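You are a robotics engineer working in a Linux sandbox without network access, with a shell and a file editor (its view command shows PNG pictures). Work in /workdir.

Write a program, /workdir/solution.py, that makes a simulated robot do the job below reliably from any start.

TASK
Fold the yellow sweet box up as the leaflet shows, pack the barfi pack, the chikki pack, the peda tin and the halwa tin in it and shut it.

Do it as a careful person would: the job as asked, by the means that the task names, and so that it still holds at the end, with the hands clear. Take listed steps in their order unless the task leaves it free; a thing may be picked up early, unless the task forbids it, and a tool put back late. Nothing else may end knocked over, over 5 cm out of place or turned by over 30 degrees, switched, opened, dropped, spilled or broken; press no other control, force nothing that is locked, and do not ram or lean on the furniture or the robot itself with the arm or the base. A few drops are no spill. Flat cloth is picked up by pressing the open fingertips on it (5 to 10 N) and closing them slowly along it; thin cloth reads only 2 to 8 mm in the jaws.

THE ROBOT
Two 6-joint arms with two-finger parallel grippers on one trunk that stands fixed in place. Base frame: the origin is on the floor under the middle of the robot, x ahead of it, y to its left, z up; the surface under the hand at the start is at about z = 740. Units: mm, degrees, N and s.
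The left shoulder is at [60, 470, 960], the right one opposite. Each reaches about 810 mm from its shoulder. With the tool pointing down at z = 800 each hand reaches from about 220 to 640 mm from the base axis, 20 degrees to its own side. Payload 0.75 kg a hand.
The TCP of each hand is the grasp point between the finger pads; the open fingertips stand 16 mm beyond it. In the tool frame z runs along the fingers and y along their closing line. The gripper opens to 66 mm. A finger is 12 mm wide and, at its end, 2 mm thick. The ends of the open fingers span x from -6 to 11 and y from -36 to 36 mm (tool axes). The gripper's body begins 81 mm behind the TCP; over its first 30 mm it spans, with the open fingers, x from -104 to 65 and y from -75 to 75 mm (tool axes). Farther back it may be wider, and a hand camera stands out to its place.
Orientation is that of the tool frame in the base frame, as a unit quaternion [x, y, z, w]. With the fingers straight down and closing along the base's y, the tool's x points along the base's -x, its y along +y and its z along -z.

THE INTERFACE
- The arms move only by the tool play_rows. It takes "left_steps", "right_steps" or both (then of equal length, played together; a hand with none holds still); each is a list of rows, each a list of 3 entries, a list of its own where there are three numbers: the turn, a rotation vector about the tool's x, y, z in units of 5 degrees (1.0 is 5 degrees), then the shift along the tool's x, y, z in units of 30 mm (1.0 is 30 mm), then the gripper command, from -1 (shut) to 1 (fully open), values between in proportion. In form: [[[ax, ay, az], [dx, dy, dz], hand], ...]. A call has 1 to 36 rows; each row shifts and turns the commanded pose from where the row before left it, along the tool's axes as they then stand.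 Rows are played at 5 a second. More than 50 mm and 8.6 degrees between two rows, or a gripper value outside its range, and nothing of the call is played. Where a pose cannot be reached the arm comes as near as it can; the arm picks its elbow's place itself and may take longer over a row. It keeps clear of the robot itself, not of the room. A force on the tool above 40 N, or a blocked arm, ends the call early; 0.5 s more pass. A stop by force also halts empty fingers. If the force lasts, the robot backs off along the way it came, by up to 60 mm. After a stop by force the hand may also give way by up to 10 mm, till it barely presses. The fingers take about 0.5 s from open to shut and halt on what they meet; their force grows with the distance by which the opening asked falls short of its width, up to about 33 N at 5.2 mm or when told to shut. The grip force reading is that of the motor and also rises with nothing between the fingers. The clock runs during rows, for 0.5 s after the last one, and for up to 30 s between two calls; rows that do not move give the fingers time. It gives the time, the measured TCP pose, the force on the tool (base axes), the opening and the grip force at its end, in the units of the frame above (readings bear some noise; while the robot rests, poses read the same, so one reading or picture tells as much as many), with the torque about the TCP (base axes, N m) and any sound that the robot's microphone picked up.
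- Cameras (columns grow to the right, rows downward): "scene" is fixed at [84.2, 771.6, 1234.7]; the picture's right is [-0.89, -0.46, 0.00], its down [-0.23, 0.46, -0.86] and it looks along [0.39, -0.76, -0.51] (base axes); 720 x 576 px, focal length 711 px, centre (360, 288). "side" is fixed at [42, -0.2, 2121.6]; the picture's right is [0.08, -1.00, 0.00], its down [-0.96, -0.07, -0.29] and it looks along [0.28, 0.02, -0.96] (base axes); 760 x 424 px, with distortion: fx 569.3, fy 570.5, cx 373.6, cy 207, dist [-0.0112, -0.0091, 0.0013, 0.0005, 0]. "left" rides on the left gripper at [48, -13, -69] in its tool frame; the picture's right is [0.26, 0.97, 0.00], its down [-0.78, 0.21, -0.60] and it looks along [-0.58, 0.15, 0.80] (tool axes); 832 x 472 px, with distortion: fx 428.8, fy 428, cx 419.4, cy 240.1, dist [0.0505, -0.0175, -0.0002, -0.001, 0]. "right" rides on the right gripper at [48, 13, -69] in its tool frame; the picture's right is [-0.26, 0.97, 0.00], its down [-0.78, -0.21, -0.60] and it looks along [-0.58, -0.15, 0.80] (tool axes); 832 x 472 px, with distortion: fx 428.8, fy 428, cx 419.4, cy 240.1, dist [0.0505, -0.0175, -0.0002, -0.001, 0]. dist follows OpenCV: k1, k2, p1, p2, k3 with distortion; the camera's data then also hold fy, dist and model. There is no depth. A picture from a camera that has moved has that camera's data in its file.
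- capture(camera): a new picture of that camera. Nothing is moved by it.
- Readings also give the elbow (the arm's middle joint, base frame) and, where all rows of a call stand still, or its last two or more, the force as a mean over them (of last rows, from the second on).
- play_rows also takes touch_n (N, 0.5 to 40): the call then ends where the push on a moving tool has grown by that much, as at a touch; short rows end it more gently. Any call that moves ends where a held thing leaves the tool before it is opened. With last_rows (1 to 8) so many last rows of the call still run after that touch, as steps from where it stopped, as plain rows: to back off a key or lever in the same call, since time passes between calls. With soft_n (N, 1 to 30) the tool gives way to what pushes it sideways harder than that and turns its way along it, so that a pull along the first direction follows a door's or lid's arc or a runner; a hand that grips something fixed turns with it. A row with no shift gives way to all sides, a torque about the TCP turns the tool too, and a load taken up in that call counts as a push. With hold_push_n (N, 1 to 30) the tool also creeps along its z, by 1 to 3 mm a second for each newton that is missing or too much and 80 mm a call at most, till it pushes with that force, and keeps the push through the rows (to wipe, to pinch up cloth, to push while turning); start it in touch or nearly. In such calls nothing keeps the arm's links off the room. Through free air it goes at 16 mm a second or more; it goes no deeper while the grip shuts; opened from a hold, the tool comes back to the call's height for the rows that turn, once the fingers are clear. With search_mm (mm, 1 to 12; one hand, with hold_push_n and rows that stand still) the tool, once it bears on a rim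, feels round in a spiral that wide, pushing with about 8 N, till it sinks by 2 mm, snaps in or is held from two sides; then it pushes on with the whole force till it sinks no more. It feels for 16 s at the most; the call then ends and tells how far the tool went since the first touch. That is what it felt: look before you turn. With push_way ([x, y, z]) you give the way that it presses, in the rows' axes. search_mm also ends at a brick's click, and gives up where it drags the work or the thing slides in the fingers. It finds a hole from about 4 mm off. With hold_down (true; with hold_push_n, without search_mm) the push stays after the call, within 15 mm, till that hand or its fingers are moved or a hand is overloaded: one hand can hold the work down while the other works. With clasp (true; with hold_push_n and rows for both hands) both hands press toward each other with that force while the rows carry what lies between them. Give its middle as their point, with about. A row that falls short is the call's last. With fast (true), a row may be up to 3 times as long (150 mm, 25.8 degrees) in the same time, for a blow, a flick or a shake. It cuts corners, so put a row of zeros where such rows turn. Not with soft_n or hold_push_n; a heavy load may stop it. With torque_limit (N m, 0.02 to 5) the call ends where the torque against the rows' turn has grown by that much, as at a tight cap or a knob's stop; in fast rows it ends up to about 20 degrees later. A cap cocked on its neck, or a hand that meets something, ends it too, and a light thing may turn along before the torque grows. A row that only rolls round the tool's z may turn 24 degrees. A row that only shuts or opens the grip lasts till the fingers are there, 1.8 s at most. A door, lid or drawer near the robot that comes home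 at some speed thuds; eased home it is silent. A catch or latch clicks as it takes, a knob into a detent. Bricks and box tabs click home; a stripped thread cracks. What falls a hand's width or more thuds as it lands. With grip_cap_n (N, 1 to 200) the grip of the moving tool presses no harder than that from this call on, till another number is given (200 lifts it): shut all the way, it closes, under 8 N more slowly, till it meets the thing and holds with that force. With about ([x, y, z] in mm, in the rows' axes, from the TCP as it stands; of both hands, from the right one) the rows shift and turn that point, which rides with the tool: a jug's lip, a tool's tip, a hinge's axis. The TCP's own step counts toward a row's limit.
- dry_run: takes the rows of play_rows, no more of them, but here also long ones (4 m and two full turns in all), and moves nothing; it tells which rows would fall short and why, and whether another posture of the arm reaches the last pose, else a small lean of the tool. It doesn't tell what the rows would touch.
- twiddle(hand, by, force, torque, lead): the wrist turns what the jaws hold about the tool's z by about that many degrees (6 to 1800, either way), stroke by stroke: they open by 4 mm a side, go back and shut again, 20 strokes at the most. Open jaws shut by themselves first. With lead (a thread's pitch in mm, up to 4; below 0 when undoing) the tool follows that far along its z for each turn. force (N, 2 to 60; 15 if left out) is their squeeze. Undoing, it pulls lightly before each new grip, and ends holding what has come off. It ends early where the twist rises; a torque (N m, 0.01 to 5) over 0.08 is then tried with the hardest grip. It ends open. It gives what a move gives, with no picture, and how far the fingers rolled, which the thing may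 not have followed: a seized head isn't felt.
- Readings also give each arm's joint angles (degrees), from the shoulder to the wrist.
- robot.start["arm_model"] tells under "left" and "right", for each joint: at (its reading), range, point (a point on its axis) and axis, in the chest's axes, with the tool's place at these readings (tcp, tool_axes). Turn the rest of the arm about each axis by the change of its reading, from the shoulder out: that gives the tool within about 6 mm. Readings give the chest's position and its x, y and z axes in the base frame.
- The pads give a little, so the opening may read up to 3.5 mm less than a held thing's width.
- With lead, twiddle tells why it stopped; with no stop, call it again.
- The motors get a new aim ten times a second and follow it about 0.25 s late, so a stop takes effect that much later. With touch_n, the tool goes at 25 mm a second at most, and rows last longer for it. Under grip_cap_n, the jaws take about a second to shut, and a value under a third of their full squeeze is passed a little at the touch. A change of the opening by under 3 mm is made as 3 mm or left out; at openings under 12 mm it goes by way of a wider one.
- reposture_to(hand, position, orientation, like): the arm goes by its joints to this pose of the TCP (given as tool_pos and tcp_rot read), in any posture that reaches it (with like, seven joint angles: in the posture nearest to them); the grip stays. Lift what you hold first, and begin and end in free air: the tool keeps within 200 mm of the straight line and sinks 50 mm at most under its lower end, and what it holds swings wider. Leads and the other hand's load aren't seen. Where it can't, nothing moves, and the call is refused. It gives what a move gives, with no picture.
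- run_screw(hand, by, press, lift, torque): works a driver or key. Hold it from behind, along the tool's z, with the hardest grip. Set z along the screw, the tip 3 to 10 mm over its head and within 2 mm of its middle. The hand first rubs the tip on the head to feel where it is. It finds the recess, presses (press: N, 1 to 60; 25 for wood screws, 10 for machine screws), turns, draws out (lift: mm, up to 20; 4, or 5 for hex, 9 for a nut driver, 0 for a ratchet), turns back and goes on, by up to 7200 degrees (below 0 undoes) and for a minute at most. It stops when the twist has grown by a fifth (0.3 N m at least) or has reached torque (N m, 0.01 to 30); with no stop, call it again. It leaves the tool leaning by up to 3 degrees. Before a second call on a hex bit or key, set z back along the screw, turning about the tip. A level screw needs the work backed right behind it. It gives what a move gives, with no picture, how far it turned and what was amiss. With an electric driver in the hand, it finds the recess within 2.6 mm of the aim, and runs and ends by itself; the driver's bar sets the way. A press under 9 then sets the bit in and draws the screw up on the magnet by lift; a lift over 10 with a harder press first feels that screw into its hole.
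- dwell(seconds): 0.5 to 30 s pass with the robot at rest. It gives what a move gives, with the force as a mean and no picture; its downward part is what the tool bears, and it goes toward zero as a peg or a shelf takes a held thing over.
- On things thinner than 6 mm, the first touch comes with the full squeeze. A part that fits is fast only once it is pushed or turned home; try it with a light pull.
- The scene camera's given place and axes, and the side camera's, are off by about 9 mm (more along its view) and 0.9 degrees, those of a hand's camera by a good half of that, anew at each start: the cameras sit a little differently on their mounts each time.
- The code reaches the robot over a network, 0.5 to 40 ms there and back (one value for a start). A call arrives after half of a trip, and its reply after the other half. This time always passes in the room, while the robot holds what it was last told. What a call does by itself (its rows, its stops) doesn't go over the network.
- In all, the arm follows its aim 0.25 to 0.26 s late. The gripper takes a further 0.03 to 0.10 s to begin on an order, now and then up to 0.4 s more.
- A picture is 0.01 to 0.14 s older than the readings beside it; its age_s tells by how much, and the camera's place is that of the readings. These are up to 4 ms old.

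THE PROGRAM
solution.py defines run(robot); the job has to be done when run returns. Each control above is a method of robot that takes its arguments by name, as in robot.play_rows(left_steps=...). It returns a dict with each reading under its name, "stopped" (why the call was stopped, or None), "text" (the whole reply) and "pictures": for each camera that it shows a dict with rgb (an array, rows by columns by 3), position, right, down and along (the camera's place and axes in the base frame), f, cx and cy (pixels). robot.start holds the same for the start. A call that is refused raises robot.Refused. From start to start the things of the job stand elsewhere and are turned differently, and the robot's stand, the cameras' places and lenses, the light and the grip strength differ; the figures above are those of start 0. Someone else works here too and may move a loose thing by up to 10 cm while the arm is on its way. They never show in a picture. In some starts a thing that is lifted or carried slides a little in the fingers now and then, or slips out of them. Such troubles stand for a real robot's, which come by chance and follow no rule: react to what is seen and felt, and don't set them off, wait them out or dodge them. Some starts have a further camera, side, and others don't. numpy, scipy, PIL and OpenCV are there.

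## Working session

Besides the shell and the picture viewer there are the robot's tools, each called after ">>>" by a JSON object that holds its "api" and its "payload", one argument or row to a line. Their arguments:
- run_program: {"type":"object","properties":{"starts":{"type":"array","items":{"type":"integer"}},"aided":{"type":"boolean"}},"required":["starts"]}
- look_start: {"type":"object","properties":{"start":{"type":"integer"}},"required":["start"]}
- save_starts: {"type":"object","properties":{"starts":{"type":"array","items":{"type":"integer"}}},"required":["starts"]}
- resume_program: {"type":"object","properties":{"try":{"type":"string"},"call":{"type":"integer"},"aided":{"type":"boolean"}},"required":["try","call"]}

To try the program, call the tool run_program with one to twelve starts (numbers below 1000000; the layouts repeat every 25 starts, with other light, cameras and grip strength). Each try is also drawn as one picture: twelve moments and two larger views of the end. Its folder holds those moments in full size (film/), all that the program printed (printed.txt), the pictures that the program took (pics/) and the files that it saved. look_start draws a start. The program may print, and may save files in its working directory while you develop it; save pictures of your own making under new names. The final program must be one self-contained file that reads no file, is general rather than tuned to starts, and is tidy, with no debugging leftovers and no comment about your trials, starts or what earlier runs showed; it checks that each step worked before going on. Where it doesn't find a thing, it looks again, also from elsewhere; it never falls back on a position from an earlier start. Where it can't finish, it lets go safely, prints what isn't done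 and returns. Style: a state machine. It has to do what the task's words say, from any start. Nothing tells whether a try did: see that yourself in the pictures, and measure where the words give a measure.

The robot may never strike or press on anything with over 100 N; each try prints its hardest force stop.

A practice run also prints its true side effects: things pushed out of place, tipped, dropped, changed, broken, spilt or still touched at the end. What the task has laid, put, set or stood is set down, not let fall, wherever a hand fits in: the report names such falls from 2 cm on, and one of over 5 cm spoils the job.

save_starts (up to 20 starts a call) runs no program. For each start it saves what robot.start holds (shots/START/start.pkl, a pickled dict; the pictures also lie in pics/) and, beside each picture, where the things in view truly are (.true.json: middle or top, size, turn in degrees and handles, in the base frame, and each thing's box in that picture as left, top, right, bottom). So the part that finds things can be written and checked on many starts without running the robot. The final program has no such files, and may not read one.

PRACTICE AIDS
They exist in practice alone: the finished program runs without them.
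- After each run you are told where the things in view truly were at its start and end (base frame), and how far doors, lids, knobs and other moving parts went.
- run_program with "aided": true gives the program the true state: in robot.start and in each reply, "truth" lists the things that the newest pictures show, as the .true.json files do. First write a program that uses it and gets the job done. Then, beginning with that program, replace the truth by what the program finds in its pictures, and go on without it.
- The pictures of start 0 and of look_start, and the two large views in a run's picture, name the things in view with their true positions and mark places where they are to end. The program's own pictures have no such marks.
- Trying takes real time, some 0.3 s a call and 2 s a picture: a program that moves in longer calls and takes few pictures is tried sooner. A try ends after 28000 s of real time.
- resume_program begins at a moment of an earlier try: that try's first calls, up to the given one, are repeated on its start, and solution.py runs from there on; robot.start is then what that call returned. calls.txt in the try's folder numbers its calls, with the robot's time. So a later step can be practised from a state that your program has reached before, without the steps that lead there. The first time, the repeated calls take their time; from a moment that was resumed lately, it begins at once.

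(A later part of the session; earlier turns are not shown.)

```bash
cd /workdir; cat src/i_job.py; cat dev/x4.py
```

```text
# ---------------------------------------------------------------- the job

MIDDLE = np.array([400.0, 0.0, TABLE])
FOR_WALLS, FOR_LID, FOR_PACKING = (397, -30), (400, -60), (370, 15)     # where the box is worked on: x, and y towards the lid
SIDES = {"near": -1, "far": 1}
BERTHS = ((35, -16, 0), (-36, -17, 0), (30, 37, 90), (-30, 37, 90))     # x, y and heading of each sweet in the box


class Job:
    """The states of the job. Each one does one thing, looks at what came of it and returns the state to go on with."""

    def __init__(self, robot):
        self.rig = Rig(robot)
        self.eyes = Eyes(self.rig)
        self.sweets = list_sweets()
        self.hands = self.porter = None
        self.state = self.find_blank
        self.tries, self.doubts, self.fold_to, self.locked = Counter(), {}, {}, ()

    def work(self):
        stopped = False
        while self.state:
            try:
                if stopped:
                    self.recover()
                    stopped = False
                self.state = self.state()
            except Stopped:
                stopped = True

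    def attempt(self, what, limit):
        """Counts a try, and returns how many went before it."""
        self.tries[what] += 1
        if self.tries[what] > limit:
            raise Trouble("could not " + what)
        return self.tries[what] - 1

    def recover(self):
        self.attempt("move the arms freely", 40)
        self.let_go()
        if self.porter:
            self.look()

    def let_go(self):
        for sweet in self.sweets:
            if sweet.held_by:
                self.porter.set_down(sweet)
        if self.hands:
            self.hands.let_go(HANDS)

    def stand_aside(self, hands):
        self.rig.rise(hands, 190)
        self.rig.travel({hand: Spot((380, -370 * SIGN[hand], TABLE + 230), DOWN, 66) for hand in hands})

    # ------------------------------------------------------------ looking

    def expect(self, name, angle, doubt):
        """Notes what the next move should make of a crease, and returns its angle so far."""
        before, self.hands.angles[name], self.doubts[name] = self.hands.angles[name], angle, doubt
        return before

    def look(self):
        """Looks at the box from both ends and from the side, and finds its place and the angles of its creases."""
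        hands, eyes = self.hands, self.eyes
        lengthwise = hands.frame.local(hands.surface())[:, 1]
        targets = {hands.front: min(lengthwise.min() + 130, 20), hands.back: max(lengthwise.max() - 130, -20)}
        self.rig.rise(HANDS, hands.headroom() + 15)
        self.rig.travel({hand: eyes.spot(hand, hands.frame.place((0, y, 20)), -90 * SIGN[hand], 38, 340) for hand, y in targets.items()})
        fit = self.fit([eyes.take(name) for name in (*HANDS, "scene")])
        if fit.agreement < 0.6:
            self.attempt("make out the box", 6)
            self.stand_aside(HANDS)
            fit = max(fit, self.fit([eyes.take(name) for name in (*HANDS, "scene")]), key=lambda fit: fit.agreement)
        hands.frame, hands.angles = fit.box()
        hands.angles.update({name: 88.0 for name in EARS if hands.angles[name] > 55})      # folded in, they hardly show
        self.doubts = {name: 40.0 for name in EARS if hands.angles[PANELS[name][0]] > 45}

    def fit(self, views):
        """The box as the views show it: as expected, else pushed out of place, else folded otherwise."""
        best = None
        for frame_doubt, least in (((8, 8, 4), 2.0), ((45, 45, 15), 2.0), ((20, 20, 8), 20.0)):
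            fit = Fit(views, best.box()[0] if best else self.hands.frame, self.hands.angles, frame_doubt,
                      {name: self.doubts.get(name, least) for name in CREASES if name not in self.locked})
            fit.search()
            fit.refine()
            if not best or fit.agreement > best.agreement + 0.04:
                best = fit
            if best.agreement > 0.88:
                break
        return best

    def in_box(self, place):
        return bool(np.all(np.abs(self.hands.frame.local(np.r_[place, 0])[:2]) < (68, 56))) and self.hands.angles["front"] > 60

    def peer(self, sweet, place, distance):
        """What a hand's camera finds of the sweet when it looks at that place."""
        hand, inside = hand_for(sweet.place if sweet.place is not None and abs(place[1]) < 130 else place), self.in_box(place)
        target = np.r_[place, TABLE + 12]
        away = shoulder(hand) - target
        bearing = np.degrees(np.arctan2(away[1], away[0]))
        sights = [(bearing + turn, slope, distance + more) for slope in ((12, 20) if inside else (35, 20, 50))
                  for more in (0, 60) for turn in (0, 30, -30, 60, -60, 90, -90, 120, -120)]
        sight = self.rig.choose(hand, lambda sight: [self.eyes.spot(hand, target, *sight)], sights,
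                                [self.porter.obstacles(None), self.rig.aimed(other(hand)).points()])
        self.hands.approach(hand, self.eyes.spot(hand, target, *sight))
        return sweet.finds(self.eyes.take(hand), CARD * inside)

    def likely_places(self, sweet):
        if sweet.place is not None:
            yield sweet.place, 200
        self.stand_aside(HANDS)
        for miss, pose in sweet.finds(self.eyes.take("scene"))[:2]:
            if miss < 12:
                yield pose[:2], 200
        yield self.hands.frame.origin[:2], 260
        for y, x in itertools.product((380, -380, 150, -150), (340, 560)):
            yield np.array([x, y], float), 330

    def locate(self, sweet):
        """Finds the sweet from close by: where it was, else where the fixed camera shows it, else anywhere on the table."""
        for place, distance in self.likely_places(sweet):
            for _ in range(3):
                finds = self.peer(sweet, place, distance)
                if not finds or finds[0][0] > 9:
                    break
                miss, pose = finds[0]
                if miss < (6 if self.in_box(place) else 3) and np.linalg.norm(pose[:2] - place) < 30:
                    sweet.place, sweet.yaw, sweet.packed = pose[:2], pose[2], self.in_box(pose[:2])
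                    return
                place, distance = pose[:2], 200
        raise Trouble("could not find the " + sweet.name)

    # ------------------------------------------------------------ keeping the place of work in order

    def station(self, place):
        return Frame(place[0], place[1] * self.hands.frame.lid_side, 0.0, self.hands.frame.lid_side)

    def in_the_way(self, sweet, place):
        """Whether a sweet at that place would be met by the box, or by the fingers that work along its edges."""
        hands, walls = self.hands, self.station(FOR_WALLS)
        zones = [(surface(self.station(FOR_PACKING), {"front": 90, "top": 90, "inner": 90}), 22)]
        if hands.angles["front"] < 60:
            zones += [(surface(walls, {}), 38)] + [(surface(hands.frame.towards(walls, part), {}), 4) for part in np.linspace(0.1, 0.9, 9)]
        return any(np.linalg.norm(points[:, :2] - place, axis=1).min() < sweet.radius + margin for points, margin in zones)

    def put_by(self, sweet):
        """Takes the sweet to a free place beside the work that is easy to reach."""
        side = np.sign(sweet.place[1])
        places = [np.array([x, side * y]) for x in range(350, 560, 25) for y in range(290, 420, 20)]
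        places = [place for place in places if not self.in_the_way(sweet, place) and not self.in_the_way(sweet, place - (0, 10 * side))
                  and all(np.linalg.norm(place - each.place) > 100 for each in self.sweets if each is not sweet)]
        places.sort(key=lambda place: np.linalg.norm(place - sweet.place))
        leans = [(0, 0)] + [(along, across) for lean in (8, 16, 24, 32) for along in (lean, -lean) for across in (0, 6, -6)]
        plan = self.porter.plan(sweet, [(place, None) for place in places[:1]], leans, 0.0)
        if plan:
            self.porter.carry(sweet, plan)
        else:
            self.porter.draw_in(sweet)

    def settled(self, station):
        """True if the box stands at that station with no sweet in its way; else does one thing about it."""
        hands, goal = self.hands, self.station(station)
        for sweet in self.sweets:
            if not sweet.packed and self.in_the_way(sweet, sweet.place) and self.tries["clear the " + sweet.name] < 4:
                self.attempt("clear the " + sweet.name, 4)
                self.locate(sweet)
                if self.in_the_way(sweet, sweet.place):
                    self.put_by(sweet)
                    self.locate(sweet)
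                self.look()
                return False
        move, slack = (hands.slide, (10, 10, 4)) if hands.angles["front"] > 80 else (hands.drag, (12, 20, 5))
        if np.all(np.abs([*(hands.frame.origin - goal.origin)[:2], hands.frame.yaw]) < slack):
            return True
        self.attempt("bring the box to its place of work", 14)
        move(goal)
        hands.frame = goal
        self.look()
        return False

    def prised(self, hand, names, point, out, length, held_at):
        """True if these creases stand open enough for a finger to get behind the flap; else prises it up."""
        if sum(self.hands.angles[name] for name in names) > 12:
            return True
        tilts = (1.3, 1.3, 0.5, 2.1)
        tilt = tilts[self.attempt("prise up the " + names[0], 9) % len(tilts)]
        for name in names:
            self.expect(name, 24 / len(names), 12)
        self.hands.hold(other(hand), 0, held_at, (40, 34, 28))
        self.hands.prise(hand, Crease(self.hands.frame, point, out, length), tilt)
        self.look()
        return False

    def fold(self, hand, name, crease, rest, first_to, *how):
        """Folds a flap over so that it comes to rest at about the angle 'rest'; further than before, if it fell short."""
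        self.attempt("fold the " + name, 5)
        angle = self.expect(name, rest, 30)
        to = min(self.fold_to[name] + 1.3 * (rest - angle), 172) if name in self.fold_to and angle > 45 else first_to
        self.fold_to[name] = to
        self.hands.fold(hand, crease, angle, to, *how)

    # ------------------------------------------------------------ states

    def find_blank(self):
        self.attempt("find the flat box", 4)
        self.stand_aside(HANDS)
        views, fits = [self.eyes.take("scene", (0.01, 0.01))], []
        if self.tries["find the flat box"] > 2:
            self.rig.travel({hand: self.eyes.spot(hand, MIDDLE, -90 * SIGN[hand], 38, 420) for hand in HANDS})
            views = [self.eyes.take(hand, (8, 3)) for hand in HANDS]
        for lid_side in (1, -1):
            guesses = [Fit(views, Frame(*MIDDLE[:2], yaw, lid_side), {}, (70, 70, 25), {}) for yaw in (-60, 0, 60)]
            fits.append(min(guesses, key=Fit.search).refine())
        best = max(fits, key=lambda fit: fit.agreement)
        if best.agreement < 0.65:
            return self.find_blank
        self.hands = Hands(self.rig, best.box()[0])
        return self.calibrate

    def calibrate(self):
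        """Pictures of the flat blank from many sides tell how far the arms and cameras are off their readings."""
        rig, eyes, frame, sightings = self.rig, self.eyes, self.hands.frame, []
        for hand in HANDS:
            for spot in eyes.survey(hand, frame, 14):
                rig.travel({hand: spot})
                seen = sighting(eyes.take(hand, (15, 4)), frame)
                if seen:
                    sightings.append((hand, rig.arms[hand].q, *seen))
            self.stand_aside([hand])
        view = eyes.take("scene", (0.01, 0.01))
        check = Fit([view], frame, {}, (40, 40, 15), {})
        check.search()
        moved = np.linalg.norm(check.refine().box()[0].origin - frame.origin) > 4 and self.tries["find the flat box"] < 3
        if moved or min(sum(seen[0] == hand for seen in sightings) for hand in HANDS) < 8:
            return self.find_blank
        self.hands.frame = eyes.calibrate(sightings, frame, view)
        return self.find_sweets

    def find_sweets(self):
        view = self.eyes.take("scene")
        self.porter = Porter(self.hands, self.eyes, self.sweets, find_leaflet(view))
        for sweet in self.sweets:
            sweet.place = next((pose[:2] for miss, pose in sweet.finds(view) if miss < 12), None)
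        for sweet in self.sweets:
            self.locate(sweet)
        self.look()
        return self.fold_sides

    def fold_sides(self):
        hands = self.hands
        if not (self.settled(FOR_WALLS) and all(self.prised(hands.front, [name + " side"], (81.6 * side, -45), (side, 0), 51, 58)
                                                for name, side in SIDES.items())):
            return self.fold_sides
        low = {name + " side": side for name, side in SIDES.items() if hands.angles[name + " side"] < 80}
        if not low:
            return self.fold_ears
        hands.hold(hands.back, 0, 45)
        for name, side in low.items():
            self.fold(hands.front, name, Crease(hands.frame, (81.6 * side, -25), (side, 0), 51), 88, 150, (-10, -15, -20, -25), 8, 9)
        self.look()
        return self.fold_sides

    def fold_ears(self):
        for side, end in (("far", "front"), ("near", "front"), ("near", "back"), ("far", "back")):
            name = "%s %s ear" % (side, end)
            if self.hands.angles[name] < 55:
                if self.settled(FOR_WALLS):
                    self.attempt("fold the " + name, 4)
                    self.expect(name, 88, 40)
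                    self.hands.fold_ear(SIDES[side], 1 if end == "back" else -1)
                    self.look()
                return self.fold_ears
        return self.roll_front

    def roll_front(self):
        hands = self.hands
        if hands.angles["front"] > 82 and (self.rig.clicks or self.tries["lock the front wall"] > 2):
            self.locked = ("front", "top", "inner", "near front ear", "far front ear")
            hands.angles.update(dict.fromkeys(self.locked, 90.0))
            return self.fold_wings
        if self.settled(FOR_WALLS) and self.prised(hands.front, ["inner", "top"], (0, -125.5), (0, -1), 51.5, 100):
            self.attempt("lock the front wall", 4)
            for name in ("front", "top", "inner"):
                self.expect(name, 90, 30)
            self.rig.clicks = 0
            hands.roll()
            hands.seat()
            self.look()
        return self.roll_front

    def fold_wings(self):
        hands = self.hands
        low = {name + " wing": side for name, side in SIDES.items() if hands.angles[name + " wing"] < 89}
        if not low and hands.angles["flap"] > 48:
            return self.raise_lid
        if (self.settled(FOR_LID) and all(self.prised(hands.back, [name], (77.1 * side, 204), (side, 0), 42.5, 100) for name, side in low.items())
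                and self.prised(hands.back, ["flap"], (0, 255.6), (0, 1), 42.2, 40)):
            hands.hold(hands.front, 0, 140, (28, 22, 34))
            for name, side in low.items():
                self.fold(hands.back, name, Crease(hands.frame, (77.1 * side, 208), (side, 0), 42.5), 95, 153, (10, 15, 20, 25), 8, 5)
            if hands.angles["flap"] <= 48:
                self.fold(hands.back, "flap", Crease(hands.frame, (0, 255.6), (0, 1), 42.2), 58, 112, (0, -8, 8, -16, 16), 3, 4)
            self.look()
        return self.fold_wings

    def raise_lid(self):
        if self.hands.angles["back"] > 18:
            return self.pack
        if self.settled(FOR_PACKING):
            self.attempt("raise the lid", 4)
            try:
                self.hands.raise_lid()
            finally:
                self.expect("back", 30, 15)
                self.expect("lid", 2, 6)
            self.look()
        return self.raise_lid

    def pack(self):
        for sweet, (x, y, turn) in zip(self.sweets, BERTHS):
            if not sweet.packed:
                self.locate(sweet)
                if not sweet.packed:
                    self.attempt("pack the " + sweet.name, 7)
                    frame = self.hands.frame
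                    plan = self.porter.plan(sweet, [(frame.place((x, y, 0))[:2], frame.yaw + turn)],
                                            [(along, 0) for along in (0, -8, 8, -16, 16, -24, 24)], CARD)
                    self.stand_aside([other(hand_for(sweet.place))])
                    if plan:
                        self.porter.carry(sweet, plan)
                    else:
                        self.put_by(sweet)
                    self.look()
                return self.pack
        return self.shut

    def shut(self):
        angles = self.hands.angles
        if angles["back"] > 82 and angles["lid"] > 84:
            return None
        if self.settled(FOR_PACKING):
            self.attempt("shut the lid", 4)
            try:
                self.hands.shut()
            finally:
                for name in ("back", "lid", "flap"):
                    self.expect(name, 90, 30)
            self.rig.wait(5)
            self.look()
        return self.shut


def run(robot):
    job = Job(robot)
    try:
        job.work()
    except (Trouble, robot.Refused) as trouble:
        print("Stopped in the step '%s': %s." % (job.state.__name__.replace("_", " "), trouble))
        print("Not packed: %s. The box is not shut." % (", ".join(sweet.name for sweet in job.sweets if not sweet.packed) or "nothing"))
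        try:
            job.let_go()
            job.stand_aside(HANDS)
        except (Stopped, robot.Refused):
            print("The hands could not be taken clear.")
    else:
        print("The box is folded, packed and shut.")


# ================================================================ DEV ONLY
import pickle, sys, os, io, time, traceback
np.set_printoptions(precision=1, suppress=True, linewidth=220)
def mock(): return 'MOCK' in globals()
say=print
def print(*a):
    if mock() or globals().get('LOUD'): say(*a)
    else:
        t=' '.join(map(str,a))
        if t.startswith(('! T','DONE','until')) or 'stopped' in t or 'reach' in t: say(t[:100])
    if not mock():
        with open('trace.txt','a') as f: say(*a,file=f)
TN={'front':'front wall','top':'wall top','inner':'inner wall','back':'back wall','lid':'lid','flap':'lid flap'}
def truth_name(n,ls):
    if n in TN: return TN[n]
    side,part=n.split(' ',1); return ('right ' if (side=='far')==(ls>0) else 'left ')+part.replace('wing','lid wing')
AB=lambda n:''.join(w[0] for w in n.split()) if ' ' in n else n[:2]
class Proxy:
    def __init__(s,robot): s.r=robot; s.start=robot.start; s.Refused=robot.Refused; s.n=0; s.T={}; s.fresh=set(); s.take(robot.start); s.pics=[]
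    def take(s,r):
        for t in r.get('truth',[]):
            n=t['name'].replace('yellow sweet box','').strip() or 'box'; s.T[n]=t; s.fresh.add(n)
    def __getattr__(s,name):
        def call(**k):
            r=getattr(s.r,name)(**k); s.n+=1; s.take(r)
            extra=[l for l in r.get('text','').split('\n') if l and not l.startswith(('left_','right_','time_s','chest','truth','stops so far','left joints','right joints'))] if name!='capture' else []
            fr=[f.name for f in traceback.extract_stack()[-9:-1] if f.name not in ('play','move','go','run','work','call','note')][-3:]
            if not mock():
                if extra: print(s.n,fr[-1],'>>',' | '.join(e[:110] for e in extra))
                with open('log.txt','a') as f: f.write('%d %s %s %s\n'%(s.n,name[:4],'.'.join(fr),' '.join('%s F%s w%.0f g%.0f'%(h[0],np.round(r[h+'_wrist_force']).astype(int),r[h+'_width'],r[h+'_gripper_force']) for h in HANDS) if name!='capture' else k))
            return r
        return call
_play=Rig.play
def play(s,steps,free=False,**o):
    d=zmin=mg=xmin=lf=bx=1e9
    for i in range(max(len(p) for p in steps.values())):
        T={}
        for h,a in s.arms.items():
            q,op,_=steps[h][min(i,len(steps[h])-1)] if h in steps else (a.aim,a.opening,0)
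            T[h]=Spot(*a.tip(q),op); mg=min(mg,joint_room(q))
        for h,g in (HANDS,HANDS[::-1]):
            X=T[h].points(); d=min(d,T[g].distance(X)); zmin=min(zmin,X[48:,2].min()-TABLE); xmin=min(xmin,X[:,0].min())
            if JOB.porter and len(JOB.porter.leaflet): lf=min(lf,T[h].distance(JOB.porter.leaflet))
    if d<6 or zmin<8 or mg<-4.5 or xmin<172 or lf<10: print('  !call %d hands %.0f table %.0f margin %.0f x %.0f leaflet %.0f'%(s.robot.n+1,d,zmin,mg,xmin,lf),*[f.name for f in traceback.extract_stack()[-6:-1] if f.name not in ('move','go')][-3:])
    try: _play(s,steps,free and not mock(),**o)
    finally:
        if mock():
            for h in steps: s.arms[h].q=s.arms[h].aim.copy()
        else:
            with open('log.txt','a') as f: f.write('      '+' '.join('%s e%s'%(h[0],((s.actual(h).tip-Spot(*s.arms[h].tip(steps[h][-1][0]),0).tip)@(JOB.hands.frame.axes if JOB.hands else np.eye(3))).round(1)) for h in steps)+'\n')
Rig.play=play
def snapshot(job):
    rig=job.rig
    return dict(arms={h:dict(a.__dict__) for h,a in rig.arms.items()},clicks=rig.clicks,eyes={k:v for k,v in job.eyes.__dict__.items() if k!='rig'},
        frame=job.hands and (*job.hands.frame.origin[:2],job.hands.frame.yaw,job.hands.frame.lid_side),angles=job.hands and dict(job.hands.angles),porter=job.porter and job.porter.leaflet,
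        sweets=[(w.place,w.yaw,w.packed) for w in job.sweets],tries=dict(job.tries),doubts=dict(job.doubts),fold_to=dict(job.fold_to),locked=job.locked,state=job.state.__name__,n=rig.robot.n,T=rig.robot.T)
def restore(job,d):
    for h in HANDS: job.rig.arms[h].__dict__.update(d['arms'][h])
    job.rig.clicks=d['clicks']; job.eyes.__dict__.update(d['eyes']); job.rig.robot.n=d['n']; job.rig.robot.T=dict(d['T'],**job.rig.robot.T)
    if d['frame']: job.hands=Hands(job.rig,Frame(*d['frame'])); job.hands.angles=d['angles']
    if d['porter'] is not None: job.porter=Porter(job.hands,job.eyes,job.sweets,d['porter'])
    for w,x in zip(job.sweets,d['sweets']): w.place,w.yaw,w.packed=x
    job.tries=Counter(d['tries']); job.doubts=d['doubts']; job.fold_to=d['fold_to']; job.locked=d.get('locked',()); job.state=getattr(job,d['state'])
def true_frame(T,ls):
    b=T['box']; return Frame(b['centre'][0],b['centre'][1],b['yaw'] if ls>0 else wrap(b['yaw']+180),ls)
class Done(Exception): pass
class Dev(Job):
    shown={}
    def __setattr__(s,k,v):
        s.__dict__[k]=v
        if k=='state' and v and 'locked' in s.__dict__ and not mock():
            pickle.dump(snapshot(s),open('st%03d.pkl'%s.rig.robot.n,'wb'))
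            if v.__name__!=s.shown.get('state'): s.shown['state']=v.__name__; print(s.rig.robot.n,'==',v.__name__,'t=%.0f'%s.rig.reply['time_s'])
        if k=='state' and v and v.__name__==globals().get('UNTIL'): raise Done
    def fit(s,views):
        h=s.hands; before=dict(frame=(*h.frame.origin[:2],h.frame.yaw,h.frame.lid_side),angles=dict(h.angles),doubts=dict(s.doubts))
        fit=Job.fit(s,views); f,a=fit.box(); R=s.rig.robot; T=R.T; out=[]
        pickle.dump(dict(before,views=[v.raw for v in views],T=T,fresh=R.fresh),open('look%03d.pkl'%R.n,'wb'))
        for n in CREASES:
            t=T.get(truth_name(n,f.lid_side),{}).get('now') if truth_name(n,f.lid_side) in R.fresh else None
            if abs(a[n]-s.shown.get(n,0))>3 or (t is not None and abs(a[n]-t)>3 and abs(a[n]-t-s.shown.get(n+'e',0))>2):
                s.shown[n]=a[n]; out.append('%s=%.0f'%(AB(n),a[n])+('' if t is None else '(%.0f)'%t)); s.shown[n+'e']=0 if t is None else a[n]-t
        e=''
        if 'box' in T: g=true_frame(T,f.lid_side); e='e%.1f,%.1f,%.1f'%(*(f.origin-g.origin)[:2],f.yaw-g.yaw)+(' tilt%d'%T['box']['tilt'] if T['box']['tilt'] else '')
        print(R.n,'look %.2f [%.0f %.0f %.0f]'%(fit.agreement,*f.origin[:2],f.yaw),e,*out); R.fresh=set()
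        if globals().get('STRICT',1) and (fit.agreement<0.5 or T.get('box',{}).get('tilt',0)>8): raise Done
        return fit
    def recover(s):
        Job.recover(s); s.state=s.state
    def peer(s,sweet,place,distance):
        F=Job.peer(s,sweet,place,distance); t=s.rig.robot.T.get(sweet.name)
        pickle.dump(dict(view=LAST[0],name=sweet.name,T=s.rig.robot.T),open('peer%03d.pkl'%s.rig.robot.n,'wb'))
        print(s.rig.robot.n,'peer',sweet.name[:5],place.round(),*['%.1f:%s'%(m,x.round()) for m,x in F[:2]],*(['e',F[0][1][:2]-t['centre'][:2],'' if sweet.round else round(wrap(2*(F[0][1][2]-t['yaw']))/2),'z',t['centre'][2]-740,'t',t['tilt']] if F and t else []))
        return F
    def find_sweets(s):
        if not mock():
            m=np.linalg.norm(s.eyes.misses,axis=1); print('calibrated',len(m),'rms %.1f max %.1f'%(np.sqrt((m**2).mean()),m.max()))
        return Job.find_sweets(s)
_st=Porter.still_there
def still(s,hand,sweet):
    F=sweet.finds(s.eyes.take(hand)); pickle.dump(dict(view=LAST[0],name=sweet.name,T=s.rig.robot.T),open('peer%03d.pkl'%s.rig.robot.n,'wb'))
    print(s.rig.robot.n,'above',sweet.name[:5],*['%.1f:%s %.0f'%(m,x[:2]-sweet.place,wrap(2*(x[2]-sweet.yaw))/2) for m,x in F[:2]]); return _st(s,hand,sweet)
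Porter.still_there=still
_init=Stopped.__init__
def sinit(s,*a):
    _init(s,*a)
    if not a[0].startswith(('stopped','a pose')): print(JOB.rig.robot.n,'stopped:',a[0])
Stopped.__init__=sinit
LAST=[None]
_view=Eyes.view
def view(s,name,picture,doubt):
    v=_view(s,name,picture,doubt); p=dict(picture,rgb=cv2.imencode('.png',picture['rgb'])[1]); v.raw=LAST[0]=(p,v.position,v.axes,doubt,np.packbits(v.hidden)); return v
Eyes.view=view
class Mocked(Job):
    def fit(s,views):
        class F:
            agreement=1
            def box(_): return s.hands.frame,s.hands.angles
        s.rig.clicks=1; return F()
    def peer(s,sweet,place,distance):
        sweet.finds=lambda *a:[(0,np.r_[sweet.place,sweet.yaw])]; return Job.peer(s,sweet,place,distance)
    def find_blank(s):
        s.stand_aside(HANDS); T=s.rig.robot.T; s.hands=Hands(s.rig,true_frame(T,1 if abs(T['box']['yaw'])<90 else -1)); s.eyes.take=lambda *a:None
        for w in s.sweets: w.place,w.yaw=np.array(T[w.name]['centre'][:2]),T[w.name]['yaw']
        for h in HANDS:
            for spot in s.eyes.survey(h,s.hands.frame,14): s.rig.travel({h:spot})
            s.stand_aside([h])
        p=s.rig.robot.start['pictures']['scene']; s.porter=Porter(s.hands,s.eyes,s.sweets,find_leaflet(View(p,np.array(p['position'],float),camera_axes(p),(1,1)))); s.porter.holds=s.porter.still_there=lambda *a:True; s.porter.release=lambda w,spot,r=s.porter.release:(setattr(s.rig.arms[w.held_by],'width',w.width),r(w,spot))
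        for w in s.sweets: s.locate(w)
        s.look(); return s.fold_sides
    def put_by(s,w): a=w.place; Job.put_by(s,w); print('pick put_by',w.name,a,w.place)
def run(robot):
    global JOB
    if 'RESUME' in globals() and not mock(): Eyes.__init__=lambda s,rig:setattr(s,'rig',rig)
    JOB=job=(Mocked if mock() else Dev)(Proxy(robot))
    if 'RESUME' in globals() and not mock(): restore(job,pickle.load(open(RESUME,'rb')))
    if 'prepare' in globals(): prepare(job)
    try: job.work(); print('DONE',job.rig.robot.n,'t=%.0f'%job.rig.reply['time_s'],{k:v for k,v in job.tries.items() if v>1})
    except Done: print('until',job.rig.robot.n)
    except Trouble as t: print('! TROUBLE',t); job.let_go(); job.stand_aside(HANDS)
def tr(job,*names,cams=('scene','left','right')):
    R=job.rig.robot; R.fresh=set(); N=[truth_name(n,job.hands.frame.lid_side) for n in names]
    for cam in cams:
        R.capture(camera=cam)
        if all(n in R.fresh for n in N): break
    return ' '.join('%s=%.0f%s'%(AB(a),R.T[n]['now'],'' if n in R.fresh else '?') for a,n in zip(names,N))
def once(job,f):
    def exp():
        try: f()
        except Stopped as e: say('STOP',str(e)[:80])
    job.state=exp
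```

```bash
cd /workdir; cat src/f_eyes.py src/h_porter.py; cat dev/e26.py dev/e27.py
```

```text
class Eyes:
    """Takes pictures, and keeps what is known of the cameras' true places."""

    def __init__(self, rig):
        self.rig = rig
        self.mounts = {}
        for hand, arm in rig.arms.items():
            picture = rig.robot.start["pictures"][hand]
            self.mounts[hand] = (arm.read_tool.T @ (np.array(picture["position"]) - arm.read_tcp) + TO_TCP * UP,
                                 arm.read_tool.T @ camera_axes(picture))
        picture = rig.robot.start["pictures"]["scene"]
        self.scene = (np.array(picture["position"], float), camera_axes(picture))
        self.finger_margin = 45

    def camera(self, hand, q, errors=None):
        """Place and axes of a hand's camera at these joint readings."""
        arm = self.rig.arms[hand]
        errors = arm.errors if errors is None else errors
        wrist, tool = arm.wrist(q, errors)
        shift, axes = self.mounts[hand]
        return wrist + tool @ (shift + errors[6:9]), tool @ rot(errors[9:12]) @ axes

    def spot(self, hand, target, bearing, slope, distance, roll=0.0):
        """The spot from which the hand's camera, at that bearing and slope from the target, sees it beyond the fingers."""
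        shift, axes = self.mounts[hand]
        eye = target + distance * (sin(slope) * heading(bearing) + cos(slope) * UP)
        along, right = -sin(slope - 9) * heading(bearing) - cos(slope - 9) * UP, heading(bearing + 90)
        tool = rot(along * roll) @ np.array([right, np.cross(along, right), along]).T @ axes.T
        return Spot(eye - tool @ (shift - TO_TIP * UP), tool, 66)

    def survey(self, hand, frame, count):
        """Spots all over the flat blank with joint angles as unlike as may be, in the order of the wrist's roll."""
        spots = [self.spot(hand, frame.place((0, y, 0)), *sight) for y in (-60, 50, 160)
                 for sight in itertools.product(range(0, 360, 30), (16, 38, 60), (230, 320), (-18, 0, 18))]
        spots = [spot for spot in spots if spot.tip[2] > TABLE + 75 and SIGN[hand] * spot.tip[1] < 150
                 and (spot.points() @ (1, 0, -0.55)).max() < LEAFLET - 0.55 * TABLE - 30
                 and spot.points()[:, 0].min() > BENCH + 25 and self.rig.room(hand, [spot]) > 15]
        joints = np.array([self.rig.arms[hand].joints_for(spot.tip, spot.tool) for spot in spots])
        scaled, chosen = joints / joints.std(0), [int(joints[:, 5].argmin())]
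        while len(chosen) < count:
            chosen.append(int(np.linalg.norm(scaled[:, None] - scaled[chosen], axis=2).min(1).argmax()))
        return [spots[k] for k in sorted(chosen, key=lambda k: joints[k, 5])]

    def take(self, name, doubt=(1.0, 0.15)):
        return self.view(name, self.rig.robot.capture(camera=name)["pictures"][name], doubt)

    def view(self, name, picture, doubt):
        view = View(picture, *(self.camera(name, self.rig.arms[name].q) if name in HANDS else self.scene), doubt)
        ball = 42.0 * np.vstack([np.eye(3), -np.eye(3)])
        for hand, arm in self.rig.arms.items():
            spot = self.rig.actual(hand)
            for side in (-1, 1):
                for k in range(len(FINGER) - 1):
                    view.hide(spot.tip + finger_points(spot.opening, side, FINGER[k:k + 2]) @ spot.tool.T,
                              self.finger_margin if hand == name else 5)
            if hand != name:
                wrist, _, elbow, _ = forward(hand, arm.q + arm.errors[:6])
                for body in (spot.points()[48:], np.vstack([wrist + ball, elbow + ball]), np.vstack([elbow + ball, shoulder(hand) + ball])):
                    view.hide(body, 5)
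        return view

    def calibrate(self, sightings, frame, scene_view):
        """Finds the arms' and cameras' errors, and returns the blank's true place, from where the cameras stood over it."""
        def misses(values):
            true = Frame(*values[-3:], frame.lid_side)
            back = frame.axes @ true.axes.T
            errors, result = dict(zip(HANDS, values[:-3].reshape(2, -1))), []
            for hand, q, (seen_position, seen_axes), weights in sightings:
                position, axes = self.camera(hand, q, errors[hand])
                miss = weights @ np.r_[frame.place(true.local(position)) - seen_position, rot_vector(back @ axes @ seen_axes.T)]
                result.append(miss / (1 + miss @ miss / 25) ** 0.4 if robust else miss)
            return np.r_[np.concatenate(result), values[:-3] / np.tile(ARM_DOUBT, 2)]

        values = np.r_[np.zeros(2 * len(ARM_DOUBT)), frame.origin[:2], frame.yaw]
        for robust in (False, True):
            solution = least_squares(misses, values, max_nfev=8, xtol=1e-4)
            values = solution.x
        for arm, errors in zip(self.rig.arms.values(), values[:-3].reshape(2, -1)):
            arm.errors = errors
        self.misses = solution.fun[:6 * len(sightings)].reshape(-1, 6)
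        frame = Frame(*values[-3:], frame.lid_side)
        scene_view.doubt = np.repeat([9.0, 0.9], 3)
        seen = sighting(scene_view, frame)
        self.scene, self.finger_margin = seen[0] if seen else self.scene, 12
        return frame


def camera_axes(picture):
    u, _, v = np.linalg.svd(np.array([picture["right"], picture["down"], picture["along"]], float).T)
    return u @ v


def sighting(view, frame):
    """The camera's pose as the flat blank shows it, and the weights of its errors; None if the blank doesn't fit."""
    fit = Fit([view], frame, {}, (0.01, 0.01, 0.01), {})
    fit.search()
    fit.refine((40, 30, 24, 16, 12, 8, 6, 4, 4))
    if fit.agreement < 0.7:
        return None
    spread = np.linalg.inv(fit.information + np.diag(view.doubt ** -2.0)) + np.diag(np.repeat([0.5, 0.1], 3) ** 2)
    return view.pose(fit.values[-6:]), np.linalg.inv(np.linalg.cholesky(spread))


class Porter:
    """Takes the sweets from place to place."""

    def __init__(self, hands, eyes, sweets, leaflet):
        self.hands, self.rig, self.eyes, self.sweets, self.leaflet = hands, hands.rig, eyes, sweets, leaflet

    def obstacles(self, sweet):
        """Points of all that stands up from the table, but for that sweet."""
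        box = self.hands.surface()
        return np.vstack([box[box[:, 2] > TABLE + 6], self.leaflet, [0, 0, 0]] + [each.surface() for each in self.sweets if each is not sweet])

    @staticmethod
    def grasp(sweet, pose, place, yaw, floor=0.0):
        tool = rot_z(yaw) @ attitude(*pose)
        return Spot(np.r_[place, TABLE + floor + sweet.height / 2] + (sweet.height / 2 - 6) * tool[:, 2], tool, sweet.width)

    def plan(self, sweet, goals, leans, floor):
        """The hand's spots for taking the sweet and for leaving it at one of the goals (place and heading); or None."""
        obstacles = self.obstacles(sweet)

        def ends(choice):
            pose, yaw, goal = choice
            return self.grasp(sweet, pose, sweet.place, yaw), self.grasp(sweet, pose, *goal, floor)

        def spots(choice):
            start, end = ends(choice)
            yield from (start.but(UP * lift, 66) for lift in (0, 40, 90))
            yield from (end.but(opening=0), end.but(UP * 70))
            yield from self.route(sweet, start, end, obstacles)

        yaws = range(0, 360, 30) if sweet.round else (sweet.yaw, sweet.yaw + 180)
        choices = [((along, across, facing), yaw, (place, yaw if turned is None else turned)) for along, across in leans
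                   for place, turned in goals for yaw in sorted(yaws, key=lambda yaw: abs(wrap(yaw - (turned or 0))))
                   for facing in (180, 0)]
        choice = self.rig.choose(hand_for(sweet.place), spots, choices, [obstacles], 0.0, 4.9)
        return choice and (*ends(choice), choice[2][0], choice[2][1] - choice[1])

    @staticmethod
    def route(sweet, start, end, obstacles):
        """Spots along which the held sweet goes from above its start to above its end, no higher than it must."""
        count = start.rows_to(end, 25.0) + 1
        spots, lifts = [start.towards(end, part) for part in np.linspace(0, 1, count)], []
        for spot in spots:
            away = np.linalg.norm(obstacles[:, :2] - spot.tip[:2], axis=1)
            lift = np.max(obstacles[away < sweet.radius + 12, 2] - TABLE + 12, initial=18)
            while spot.but(lift * UP).distance(np.vstack([obstacles[away < 200], [0, 0, 0]])) < 10:
                lift += 10
            lifts.append(lift)
        return [spot.but(max(lifts[max(k - 1, 0):k + 2]) * UP) for k, spot in enumerate(spots)]

    def carry(self, sweet, plan):
        """Picks the sweet up and sets it down as planned."""
        rig, hand, (start, end, place, turn) = self.rig, hand_for(sweet.place), plan
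        self.hands.approach(hand, start.but(36 * UP, 66))
        if not self.still_there(hand, sweet):
            raise Stopped("the " + sweet.name + " is no longer where it was seen")
        rig.go(hand, start.but(opening=66), step=6)
        if rig.actual(hand).tip[2] > start.tip[2] + 7:
            raise Stopped("the fingers came down on something")
        rig.go(hand, start.but(opening=0), start.but(opening=0), grip_cap_n=12)
        if not self.holds(hand, sweet):
            raise Stopped("the fingers missed the " + sweet.name)
        end = end.but(UP * (rig.actual(hand).tip[2] - start.tip[2]))
        sweet.held_by = hand
        rig.go(hand, *[spot.but(opening=0) for spot in self.route(sweet, start, end, self.obstacles(sweet))], step=26, free=True)
        if not self.holds(hand, sweet):
            raise Stopped("the " + sweet.name + " slipped out")
        sweet.place, sweet.yaw = place, sweet.yaw + turn
        rig.go(hand, end.but(14 * UP, 0), step=12, free=True)
        rig.go(hand, end.but(opening=0), end.but(opening=0, push=-2.5 * UP), step=4)
        self.release(sweet, end)

    def still_there(self, hand, sweet):
        return any(np.linalg.norm(pose[:2] - sweet.place) < 7 and (sweet.round or abs(wrap(2 * (pose[2] - sweet.yaw))) < 24)
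                   for _, pose in sweet.finds(self.eyes.take(hand)))

    def holds(self, hand, sweet):
        return sweet.width - 9 < self.rig.arms[hand].width < sweet.width + 9

    def release(self, sweet, spot):
        hand, sweet.held_by = sweet.held_by, None
        opened = spot.but(opening=self.rig.arms[hand].width + 8)
        self.rig.go(hand, opened, opened, opened.but(UP * (TABLE + 75 - spot.tip[2])), step=10, grip_cap_n=200)

    def set_down(self, sweet):
        """After a stop: lowers the sweet where it is, if it is still in the fingers, until it rests on something."""
        rig, hand = self.rig, sweet.held_by
        spot = rig.actual(hand).but(opening=0)
        sweet.place = spot.tip[:2]
        while self.holds(hand, sweet) and rig.actual(hand).tip[2] < spot.tip[2] + 4 and spot.tip[2] > TABLE + 3:
            spot = spot.but(-UP * min(8.0, spot.tip[2] - TABLE - 2))
            rig.go(hand, spot, step=4)
        self.release(sweet, rig.actual(hand))

    def draw_in(self, sweet):
        """Slides a sweet that is too far off for a grasp towards the shoulder, with the shut fingers on its top."""
        rig, hand = self.rig, hand_for(sweet.place)
        top = np.r_[sweet.place, TABLE + sweet.height]
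        way = (shoulder(hand) - top) * (1, 1, 0)
        way /= np.linalg.norm(way)
        bearing = np.degrees(np.arctan2(way[1], way[0]))

        def spot(pose, drawn, lift, push=(0, 0, 0)):
            return Spot(top + drawn * way + lift * UP, rot_z(bearing) @ attitude(*pose), 0, push)

        pose = rig.choose(hand, lambda pose: [spot(pose, 0, 0), spot(pose, 0, 65), spot(pose, 90, 0)],
                          [(lean, 0, facing) for lean in (20, 30, 40, 50) for facing in (0, 90, 270)], [self.obstacles(sweet)])
        self.hands.approach(hand, spot(pose, 0, 10))
        rig.go(hand, spot(pose, 0, 0), spot(pose, 0, 0, -4 * UP), spot(pose, 90, 0, -4 * UP), spot(pose, 90, 15), step=6)
        sweet.place = sweet.place + 90 * way[:2]


def hand_for(place):
    return "left" if place[1] > 0 else "right"
def prepare(job):
    rig=job.rig; H=job.hands; go=rig.go
    def slow(hand,*spots,**k):
        if len(spots)<10: return go(hand,*spots,**k)
        def rep():
            A=rig.actual(hand); ar=rig.arms[hand]
            fi=max((H.frame.local(A.tip+g*A.opening/2*A.tool[:,1]) for g in(-1,1)),key=lambda p:p[1])
            say(rig.robot.n,fi.round(),'w%.0f g%.0f'%(ar.width,ar.squeeze),ar.force.round(),tr(job,'front','top','inner','near side','far side','near front ear','far front ear',cams=(hand,'scene')))
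        go(hand,*spots[:7],**k); rep()
        for s in spots[7:]:
            go(hand,s,**k); rep()
    rig.go=slow
    once(job,H.roll)
def prepare(job):
    rig=job.rig; H=job.hands; wait=rig.wait
    def rep():
        ar=rig.arms[H.front]; say(rig.robot.n,'w%.0f g%.0f'%(ar.width,ar.squeeze),ar.force.round(),rig.arms[H.back].force.round(),rig.clicks,tr(job,'front','top','inner',cams=(H.front,'scene')))
    rig.wait=lambda s:(wait(s),rep())
    def f():
        H.roll(); rep(); H.seat(); rep()
    once(job,f)
```

```bash
cd /workdir; cat src/e_vision.py
```

```text
# ---------------------------------------------------------------- pictures

class View:
    """A picture freed of lens distortion, where it was taken from, and which of its parts are hidden."""

    def __init__(self, picture, position, axes, doubt):
        self.position, self.axes = position, axes
        self.doubt = np.repeat(doubt, 3)        # of its place (mm) and its axes (degrees)
        self.focal = np.array([picture["f"], picture.get("fy", picture["f"])])
        self.centre = np.array([picture["cx"], picture["cy"]])
        lens = np.array([[self.focal[0], 0, self.centre[0]], [0, self.focal[1], self.centre[1]], [0, 0, 1]])
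        distortion = np.array(picture.get("dist", np.zeros(5)), float)
        self.rgb = cv2.GaussianBlur(cv2.undistort(picture["rgb"], lens, distortion).astype(np.float32), (0, 0), 0.8)
        red, green, blue = cv2.split(self.rgb)
        self.chroma = np.minimum(red, 1.25 * green) - blue
        self.yellow = (self.chroma > 0.42 * self.rgb.max(2) + 3).astype(np.uint8)
        inside = cv2.undistort(np.full(red.shape, 255, np.uint8), lens, distortion)
        self.hidden = cv2.dilate((inside < 250).astype(np.uint8), np.ones((5, 5)))

    def pose(self, error):
        return self.position + error[:3], rot(error[3:]) @ self.axes

    def project(self, points, error=np.zeros(6)):
        position, axes = self.pose(error)
        seen = (points - position) @ axes
        return seen[:, :2] / np.maximum(seen[:, 2:], 5.0) * self.focal + self.centre

    def ground(self, pixels, height):
        """Where the rays through these pixels meet the level at that height above the table."""
        rays = np.c_[(pixels - self.centre) / self.focal, np.ones(len(pixels))] @ self.axes.T
        return self.position + rays * ((TABLE + height - self.position[2]) / np.minimum(rays[:, 2], -0.02))[:, None]

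    def hide(self, points, margin):
        ahead = points[(points - self.position) @ self.axes[:, 2] > 5]
        if len(ahead) > 2:
            hull = cv2.convexHull(self.project(ahead).astype(np.int32))
            cv2.fillConvexPoly(self.hidden, hull, 1)
            cv2.polylines(self.hidden, [hull], True, 1, 2 * margin)


def sample(image, pixels, outside):
    x, y = (np.atleast_2d(pixels[..., k]).astype(np.float32) for k in (0, 1))
    return cv2.remap(image, x, y, cv2.INTER_LINEAR, borderValue=outside).reshape(pixels.shape[:-1])


class Rims:
    """Points along the outlines of the base, of its two slots and of the other panels."""

    def __init__(self, step):
        outlines = [panel[3] for panel in PANELS.values()]
        rims = [rim(outline, step) for outline in outlines[:1] + [SLOT, mirrored(SLOT)] + outlines[1:]]
        counts = [len(points) for points in rims]
        self.points = np.vstack(rims)
        self.panel = np.repeat([0, 0] + list(range(len(PANELS))), counts)
        self.loops = np.split(np.arange(len(self.points)), np.cumsum(counts)[:-1])
        self.next = np.concatenate([np.roll(loop, -1) for loop in self.loops])

    def placed(self, frame, angles):
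        """The points, and the normals of their panels, in the base frame."""
        turns, shifts = (np.array(part)[self.panel] for part in zip(*folded(angles).values()))
        return frame.place(np.einsum("nij,nj->ni", turns, self.points) + shifts), turns[:, :, 2] @ frame.axes.T

    def draw(self, pixels, shape):
        mask = np.zeros(shape, np.uint8)
        for k, loop in enumerate(self.loops):
            cv2.fillPoly(mask, [np.round(pixels[loop] * 8).astype(np.int32)], int(k not in (1, 2)), shift=3)
        return mask


COARSE, FINE = Rims(40.0), Rims(4.0)


class Fit:
    """Fits the box's place and angles, and the cameras' errors, to the yellow outlines in some views."""

    def __init__(self, views, frame, angles, frame_doubt, angle_doubts):
        self.views, self.lid_side = views, frame.lid_side
        self.prior = np.r_[frame.origin[:2], frame.yaw, [angles.get(name, 0.0) for name in CREASES], np.zeros(6 * len(views))]
        self.doubt = np.concatenate([frame_doubt, [angle_doubts.get(name, 0.01) for name in CREASES]]
                                    + [view.doubt for view in views])
        self.values = self.prior.copy()
        self.first_view = 3 + len(CREASES)
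        self.lowest = np.r_[[-np.inf] * 3, [-40 if name in EARS else -3 for name in CREASES], [-np.inf] * 6 * len(views)]
        self.small = [((view.yellow[2::4, 2::4] > 0), view.hidden[2::4, 2::4] == 0) for view in views]
        self.information, self.agreement = None, 0.0

    def box(self, values=None):
        values = self.values if values is None else values
        return Frame(*values[:3], self.lid_side), dict(zip(CREASES, values[3:]))

    def pixels(self, rims, values):
        """In each view, the outlines of those faces that the panels turn to it."""
        points, normals = rims.placed(*self.box(values))
        for view, error in zip(self.views, values[self.first_view:].reshape(-1, 6)):
            facing = np.sign(((view.position - points) * normals).sum(1, keepdims=True))
            yield view.project(points + CARD / 2 * facing * normals, error)

    def cost(self, values):
        cost = 3 * np.sum(((values - self.prior) / self.doubt) ** 2)
        for pixels, (yellow, free) in zip(self.pixels(COARSE, values), self.small):
            drawn = COARSE.draw((pixels - 2) / 4, yellow.shape) > 0
            cost += np.count_nonzero(drawn & free & ~yellow) - np.count_nonzero(drawn & yellow)
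        return cost

    def search(self):
        """Bring the areas to overlap, one doubtful value after the other, in ever smaller steps."""
        loose = np.flatnonzero(self.doubt > 3.5)
        best = self.cost(self.values)
        for scale, counts in ((0.5, range(-5, 6)), (0.5, (-1, 1)), (0.25, (-2, -1, 1, 2)), (0.25, (-1, 1)), (0.1, (-2, -1, 1, 2)),
                              (0.1, (-1, 1)), (0.04, (-2, -1, 1, 2))):
            for k in loose:
                start = self.values.copy()
                for count in counts:
                    trial = start.copy()
                    trial[k] += count * scale * self.doubt[k]
                    cost = self.cost(trial) if trial[k] > self.lowest[k] else np.inf
                    if cost < best:
                        best, self.values = cost, trial
        return best

    def edges(self, view, pixels, reach):
        """For the points on the drawn outline: their numbers, their normals, their distances to the outline seen (nan: none),
        and whether the picture bears them out."""
        tangent = pixels[FINE.next] - pixels
        length = np.linalg.norm(tangent, axis=1)
        normal = tangent[:, ::-1] * (1, -1) / np.maximum(length, 1e-6)[:, None]
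        middle = pixels + tangent / 2
        drawn = FINE.draw(pixels, view.hidden.shape).astype(np.float32)
        before, after = (sample(drawn, middle + side * 2.5 * normal, 0.5) for side in (-1, 1))
        normal *= np.sign(before - after)[:, None]
        chosen = np.flatnonzero((np.abs(before - after) > 0.8) & (length > 0.7) & (length < 40)
                                & (sample(view.hidden, middle, 1) == 0))
        if not len(chosen):
            return chosen, normal[chosen], np.zeros(0), np.zeros(0, bool)
        steps = np.arange(-reach - 2, reach + 2.5)
        along = middle[chosen, None] + steps[:, None] * normal[chosen, None]
        chroma, yellow, hidden = sample(view.chroma, along, 0), sample(view.yellow, along, 0), sample(view.hidden, along, 1)
        drop = chroma[:, :-2] - chroma[:, 2:]
        early, peak, late = drop[:, :-2], drop[:, 1:-1], drop[:, 2:]
        found = ((peak >= early) & (peak > late) & (chroma[:, 4:] < 0.55 * chroma[:, :-4] - 3)
                 & (yellow[:, :-4] > 0) & (hidden[:, 4:] == 0))
        offsets = np.where(found, steps[2:-2] + (late - early) / np.maximum(4 * peak - 2 * early - 2 * late, 1e-6), np.inf)
        nearest = offsets[np.arange(len(chosen)), np.abs(offsets).argmin(1)]
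        borne_out = (np.abs(nearest) < 3) | (yellow[:, reach - 3] > yellow[:, reach + 6])
        return chosen, normal[chosen], np.where(np.isfinite(nearest), nearest, np.nan), borne_out

    def refine(self, reaches=(24, 16, 12, 8, 6, 4, 4)):
        """Draw the outlines onto the edges that are seen."""
        free = np.flatnonzero(self.doubt > 0.02)
        for reach in reaches:
            now = list(self.pixels(FINE, self.values))
            moved = [list(self.pixels(FINE, self.values + 0.01 * (np.arange(len(self.values)) == k))) for k in free]
            slopes, offsets, agreeing = [], [], 0
            for index, view in enumerate(self.views):
                chosen, normal, offset, borne_out = self.edges(view, now[index], reach)
                agreeing += np.count_nonzero(borne_out)
                change = np.array([pixels[index] - now[index] for pixels in moved]) / 0.01
                slopes.append(((change[:, chosen] + change[:, FINE.next[chosen]]) / 2 * normal).sum(2).T)
                offsets.append(offset)
            slope, offset = np.vstack(slopes), np.concatenate(offsets)
            self.agreement = agreeing / max(len(offset), 40)
            slope, offset = slope[np.isfinite(offset)], offset[np.isfinite(offset)]
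            step, firmness = np.zeros(len(free)), self.doubt[free] ** -2.0
            for _ in range(4):
                weights = 0.2 / (1 + ((offset - slope @ step) / (reach / 4)) ** 2) * min(1.0, 6 / reach)
                self.information = slope.T @ (slope * weights[:, None])
                step = np.linalg.solve(self.information + np.diag(firmness),
                                       slope.T @ (weights * offset) + firmness * (self.prior - self.values)[free])
            self.values[free] += step
        return self


def find_leaflet(view):
    """Points all over the sloping leaflet, placed by the two large pictures at its foot; none if these are not seen."""
    _, _, stats, centres = cv2.connectedComponentsWithStats(view.yellow)
    marks = [(area, mark) for area, mark in zip(stats[:, 4], view.ground(centres, 43)) if 100 < area < 5000 and LEAFLET < mark[0] < 900]
    pairs = [(min(area, second_area), left, right) for (area, left), (second_area, right) in itertools.permutations(marks, 2)
             if 160 < left[1] - right[1] < 270 and abs(left[0] - right[0]) < 80]
    if not pairs:
        return np.zeros((0, 3))
    _, left, right = max(pairs, key=lambda pair: pair[0])
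    across = left - right
    upwards = cos(60) * np.cross(across, UP) + sin(60) * np.linalg.norm(across) * UP
    return np.array([right + a * across + u * upwards for a in np.linspace(-0.62, 1.57, 20) for u in np.linspace(-0.23, 1.23, 13)])


class Sweet:
    """A pack or a tin: its look, its size, and where it was last seen."""

    def __init__(self, name, hues, saturation, size):
        self.name, self.hues, self.saturation = name, hues, saturation
        length, width, height = self.length, self.width, self.height = size
        self.round = length == width
        self.radius = width / 2 if self.round else np.hypot(length, width) / 2
        self.place, self.yaw, self.held_by, self.packed = None, 0.0, None, False
        if self.round:
            ring = np.array([(cos(a), sin(a), 0) for a in range(0, 360, 10)])
            self.corners = np.vstack([ring * (width / 2 - 1), ring * (width / 2 - 2) + height * UP])
        else:
            self.corners = np.array([(x * length / 2, y * width / 2, z * height) for x in (-1, 1) for y in (-1, 1) for z in (0, 1)])

    def points(self, x, y, yaw, floor=0.0):
        return self.corners @ rot_z(yaw).T + (x, y, TABLE + floor)

    def surface(self):
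        if self.place is None:
            return np.zeros((0, 3))
        corners = self.points(*self.place, self.yaw)
        return corners[::3] if self.round else ((corners[:, None] + corners) / 2).reshape(-1, 3)

    def colour(self, view, on_card):
        """The pixels of its colour; on the card, without the dark or thin patches that shade and blur give that hue."""
        hue, saturation, value = cv2.split(cv2.cvtColor(view.rgb, cv2.COLOR_RGB2HSV))
        low, high = self.hues
        mask = ((hue - low) % 360 < high - low) & (saturation > self.saturation) & (saturation * value > 8)
        strong = mask & (saturation > self.saturation + 0.11)
        if on_card:
            bright = mask & (value > 0.55 * cv2.dilate(cv2.erode(value * strong, np.ones((3, 3))), np.ones((81, 81))))
            mask = cv2.morphologyEx(bright.astype(np.uint8), cv2.MORPH_OPEN, np.ones((3, 3))) > 0
        return mask & (cv2.dilate(cv2.erode(strong.astype(np.uint8), np.ones((2, 2))), np.ones((9, 9))) > 0)

    def finds(self, view, floor=0.0):
        """For each patch of its colour: how badly its outline fits there (mm), and the x, y and yaw that fit best."""
        mask, found = self.colour(view, floor > 0), []
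        ways = np.array([(cos(a), sin(a)) for a in range(0, 360, 10)])
        count, labels = cv2.connectedComponents(cv2.dilate(mask.astype(np.uint8), np.ones((9, 9))))
        for label in range(1, count):
            pixels = np.argwhere(mask & (labels == label))[:, ::-1]
            middle = view.ground((pixels.min(0) + pixels.max(0))[None] / 2, floor + self.height / 2)[0]
            scale = (middle - view.position) @ view.axes[:, 2] / view.focal[0]
            if not (180 < middle[0] < 850 and abs(middle[1]) < 620 and 150 < len(pixels) * scale ** 2 < 6000):
                continue
            reach = (pixels @ ways.T).max(0) + 0.3
            open_ways = sample(view.hidden, pixels[(pixels @ ways.T).argmax(0)] + 3 * ways, 1) == 0

            def misses(pose):
                miss = ((view.project(self.points(*pose, floor)) @ ways.T).max(0) - reach) * scale
                return np.where(open_ways, miss, np.minimum(miss, 0) + 0.05 * miss)

            best = min((least_squares(misses, (*middle[:2], yaw), loss="soft_l1", max_nfev=15)
                        for yaw in ((0,) if self.round else range(0, 180, 30))), key=lambda solution: solution.cost)
            fill = len(pixels) / cv2.contourArea(cv2.convexHull(view.project(self.points(*best.x, floor)).astype(np.float32)))
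            if fill > 0.15:
                found.append((np.sqrt(np.mean(best.fun ** 2)) + 6 * np.mean(~open_ways), best.x))
        return sorted(found, key=lambda find: find[0])


def list_sweets():
    return [Sweet("barfi pack", (80, 160), 0.19, (62, 44, 22)), Sweet("chikki pack", (-15, 11), 0.34, (62, 40, 20)),
            Sweet("peda tin", (205, 245), 0.29, (50, 50, 22)), Sweet("halwa tin", (11, 29), 0.44, (50, 50, 22))]
```

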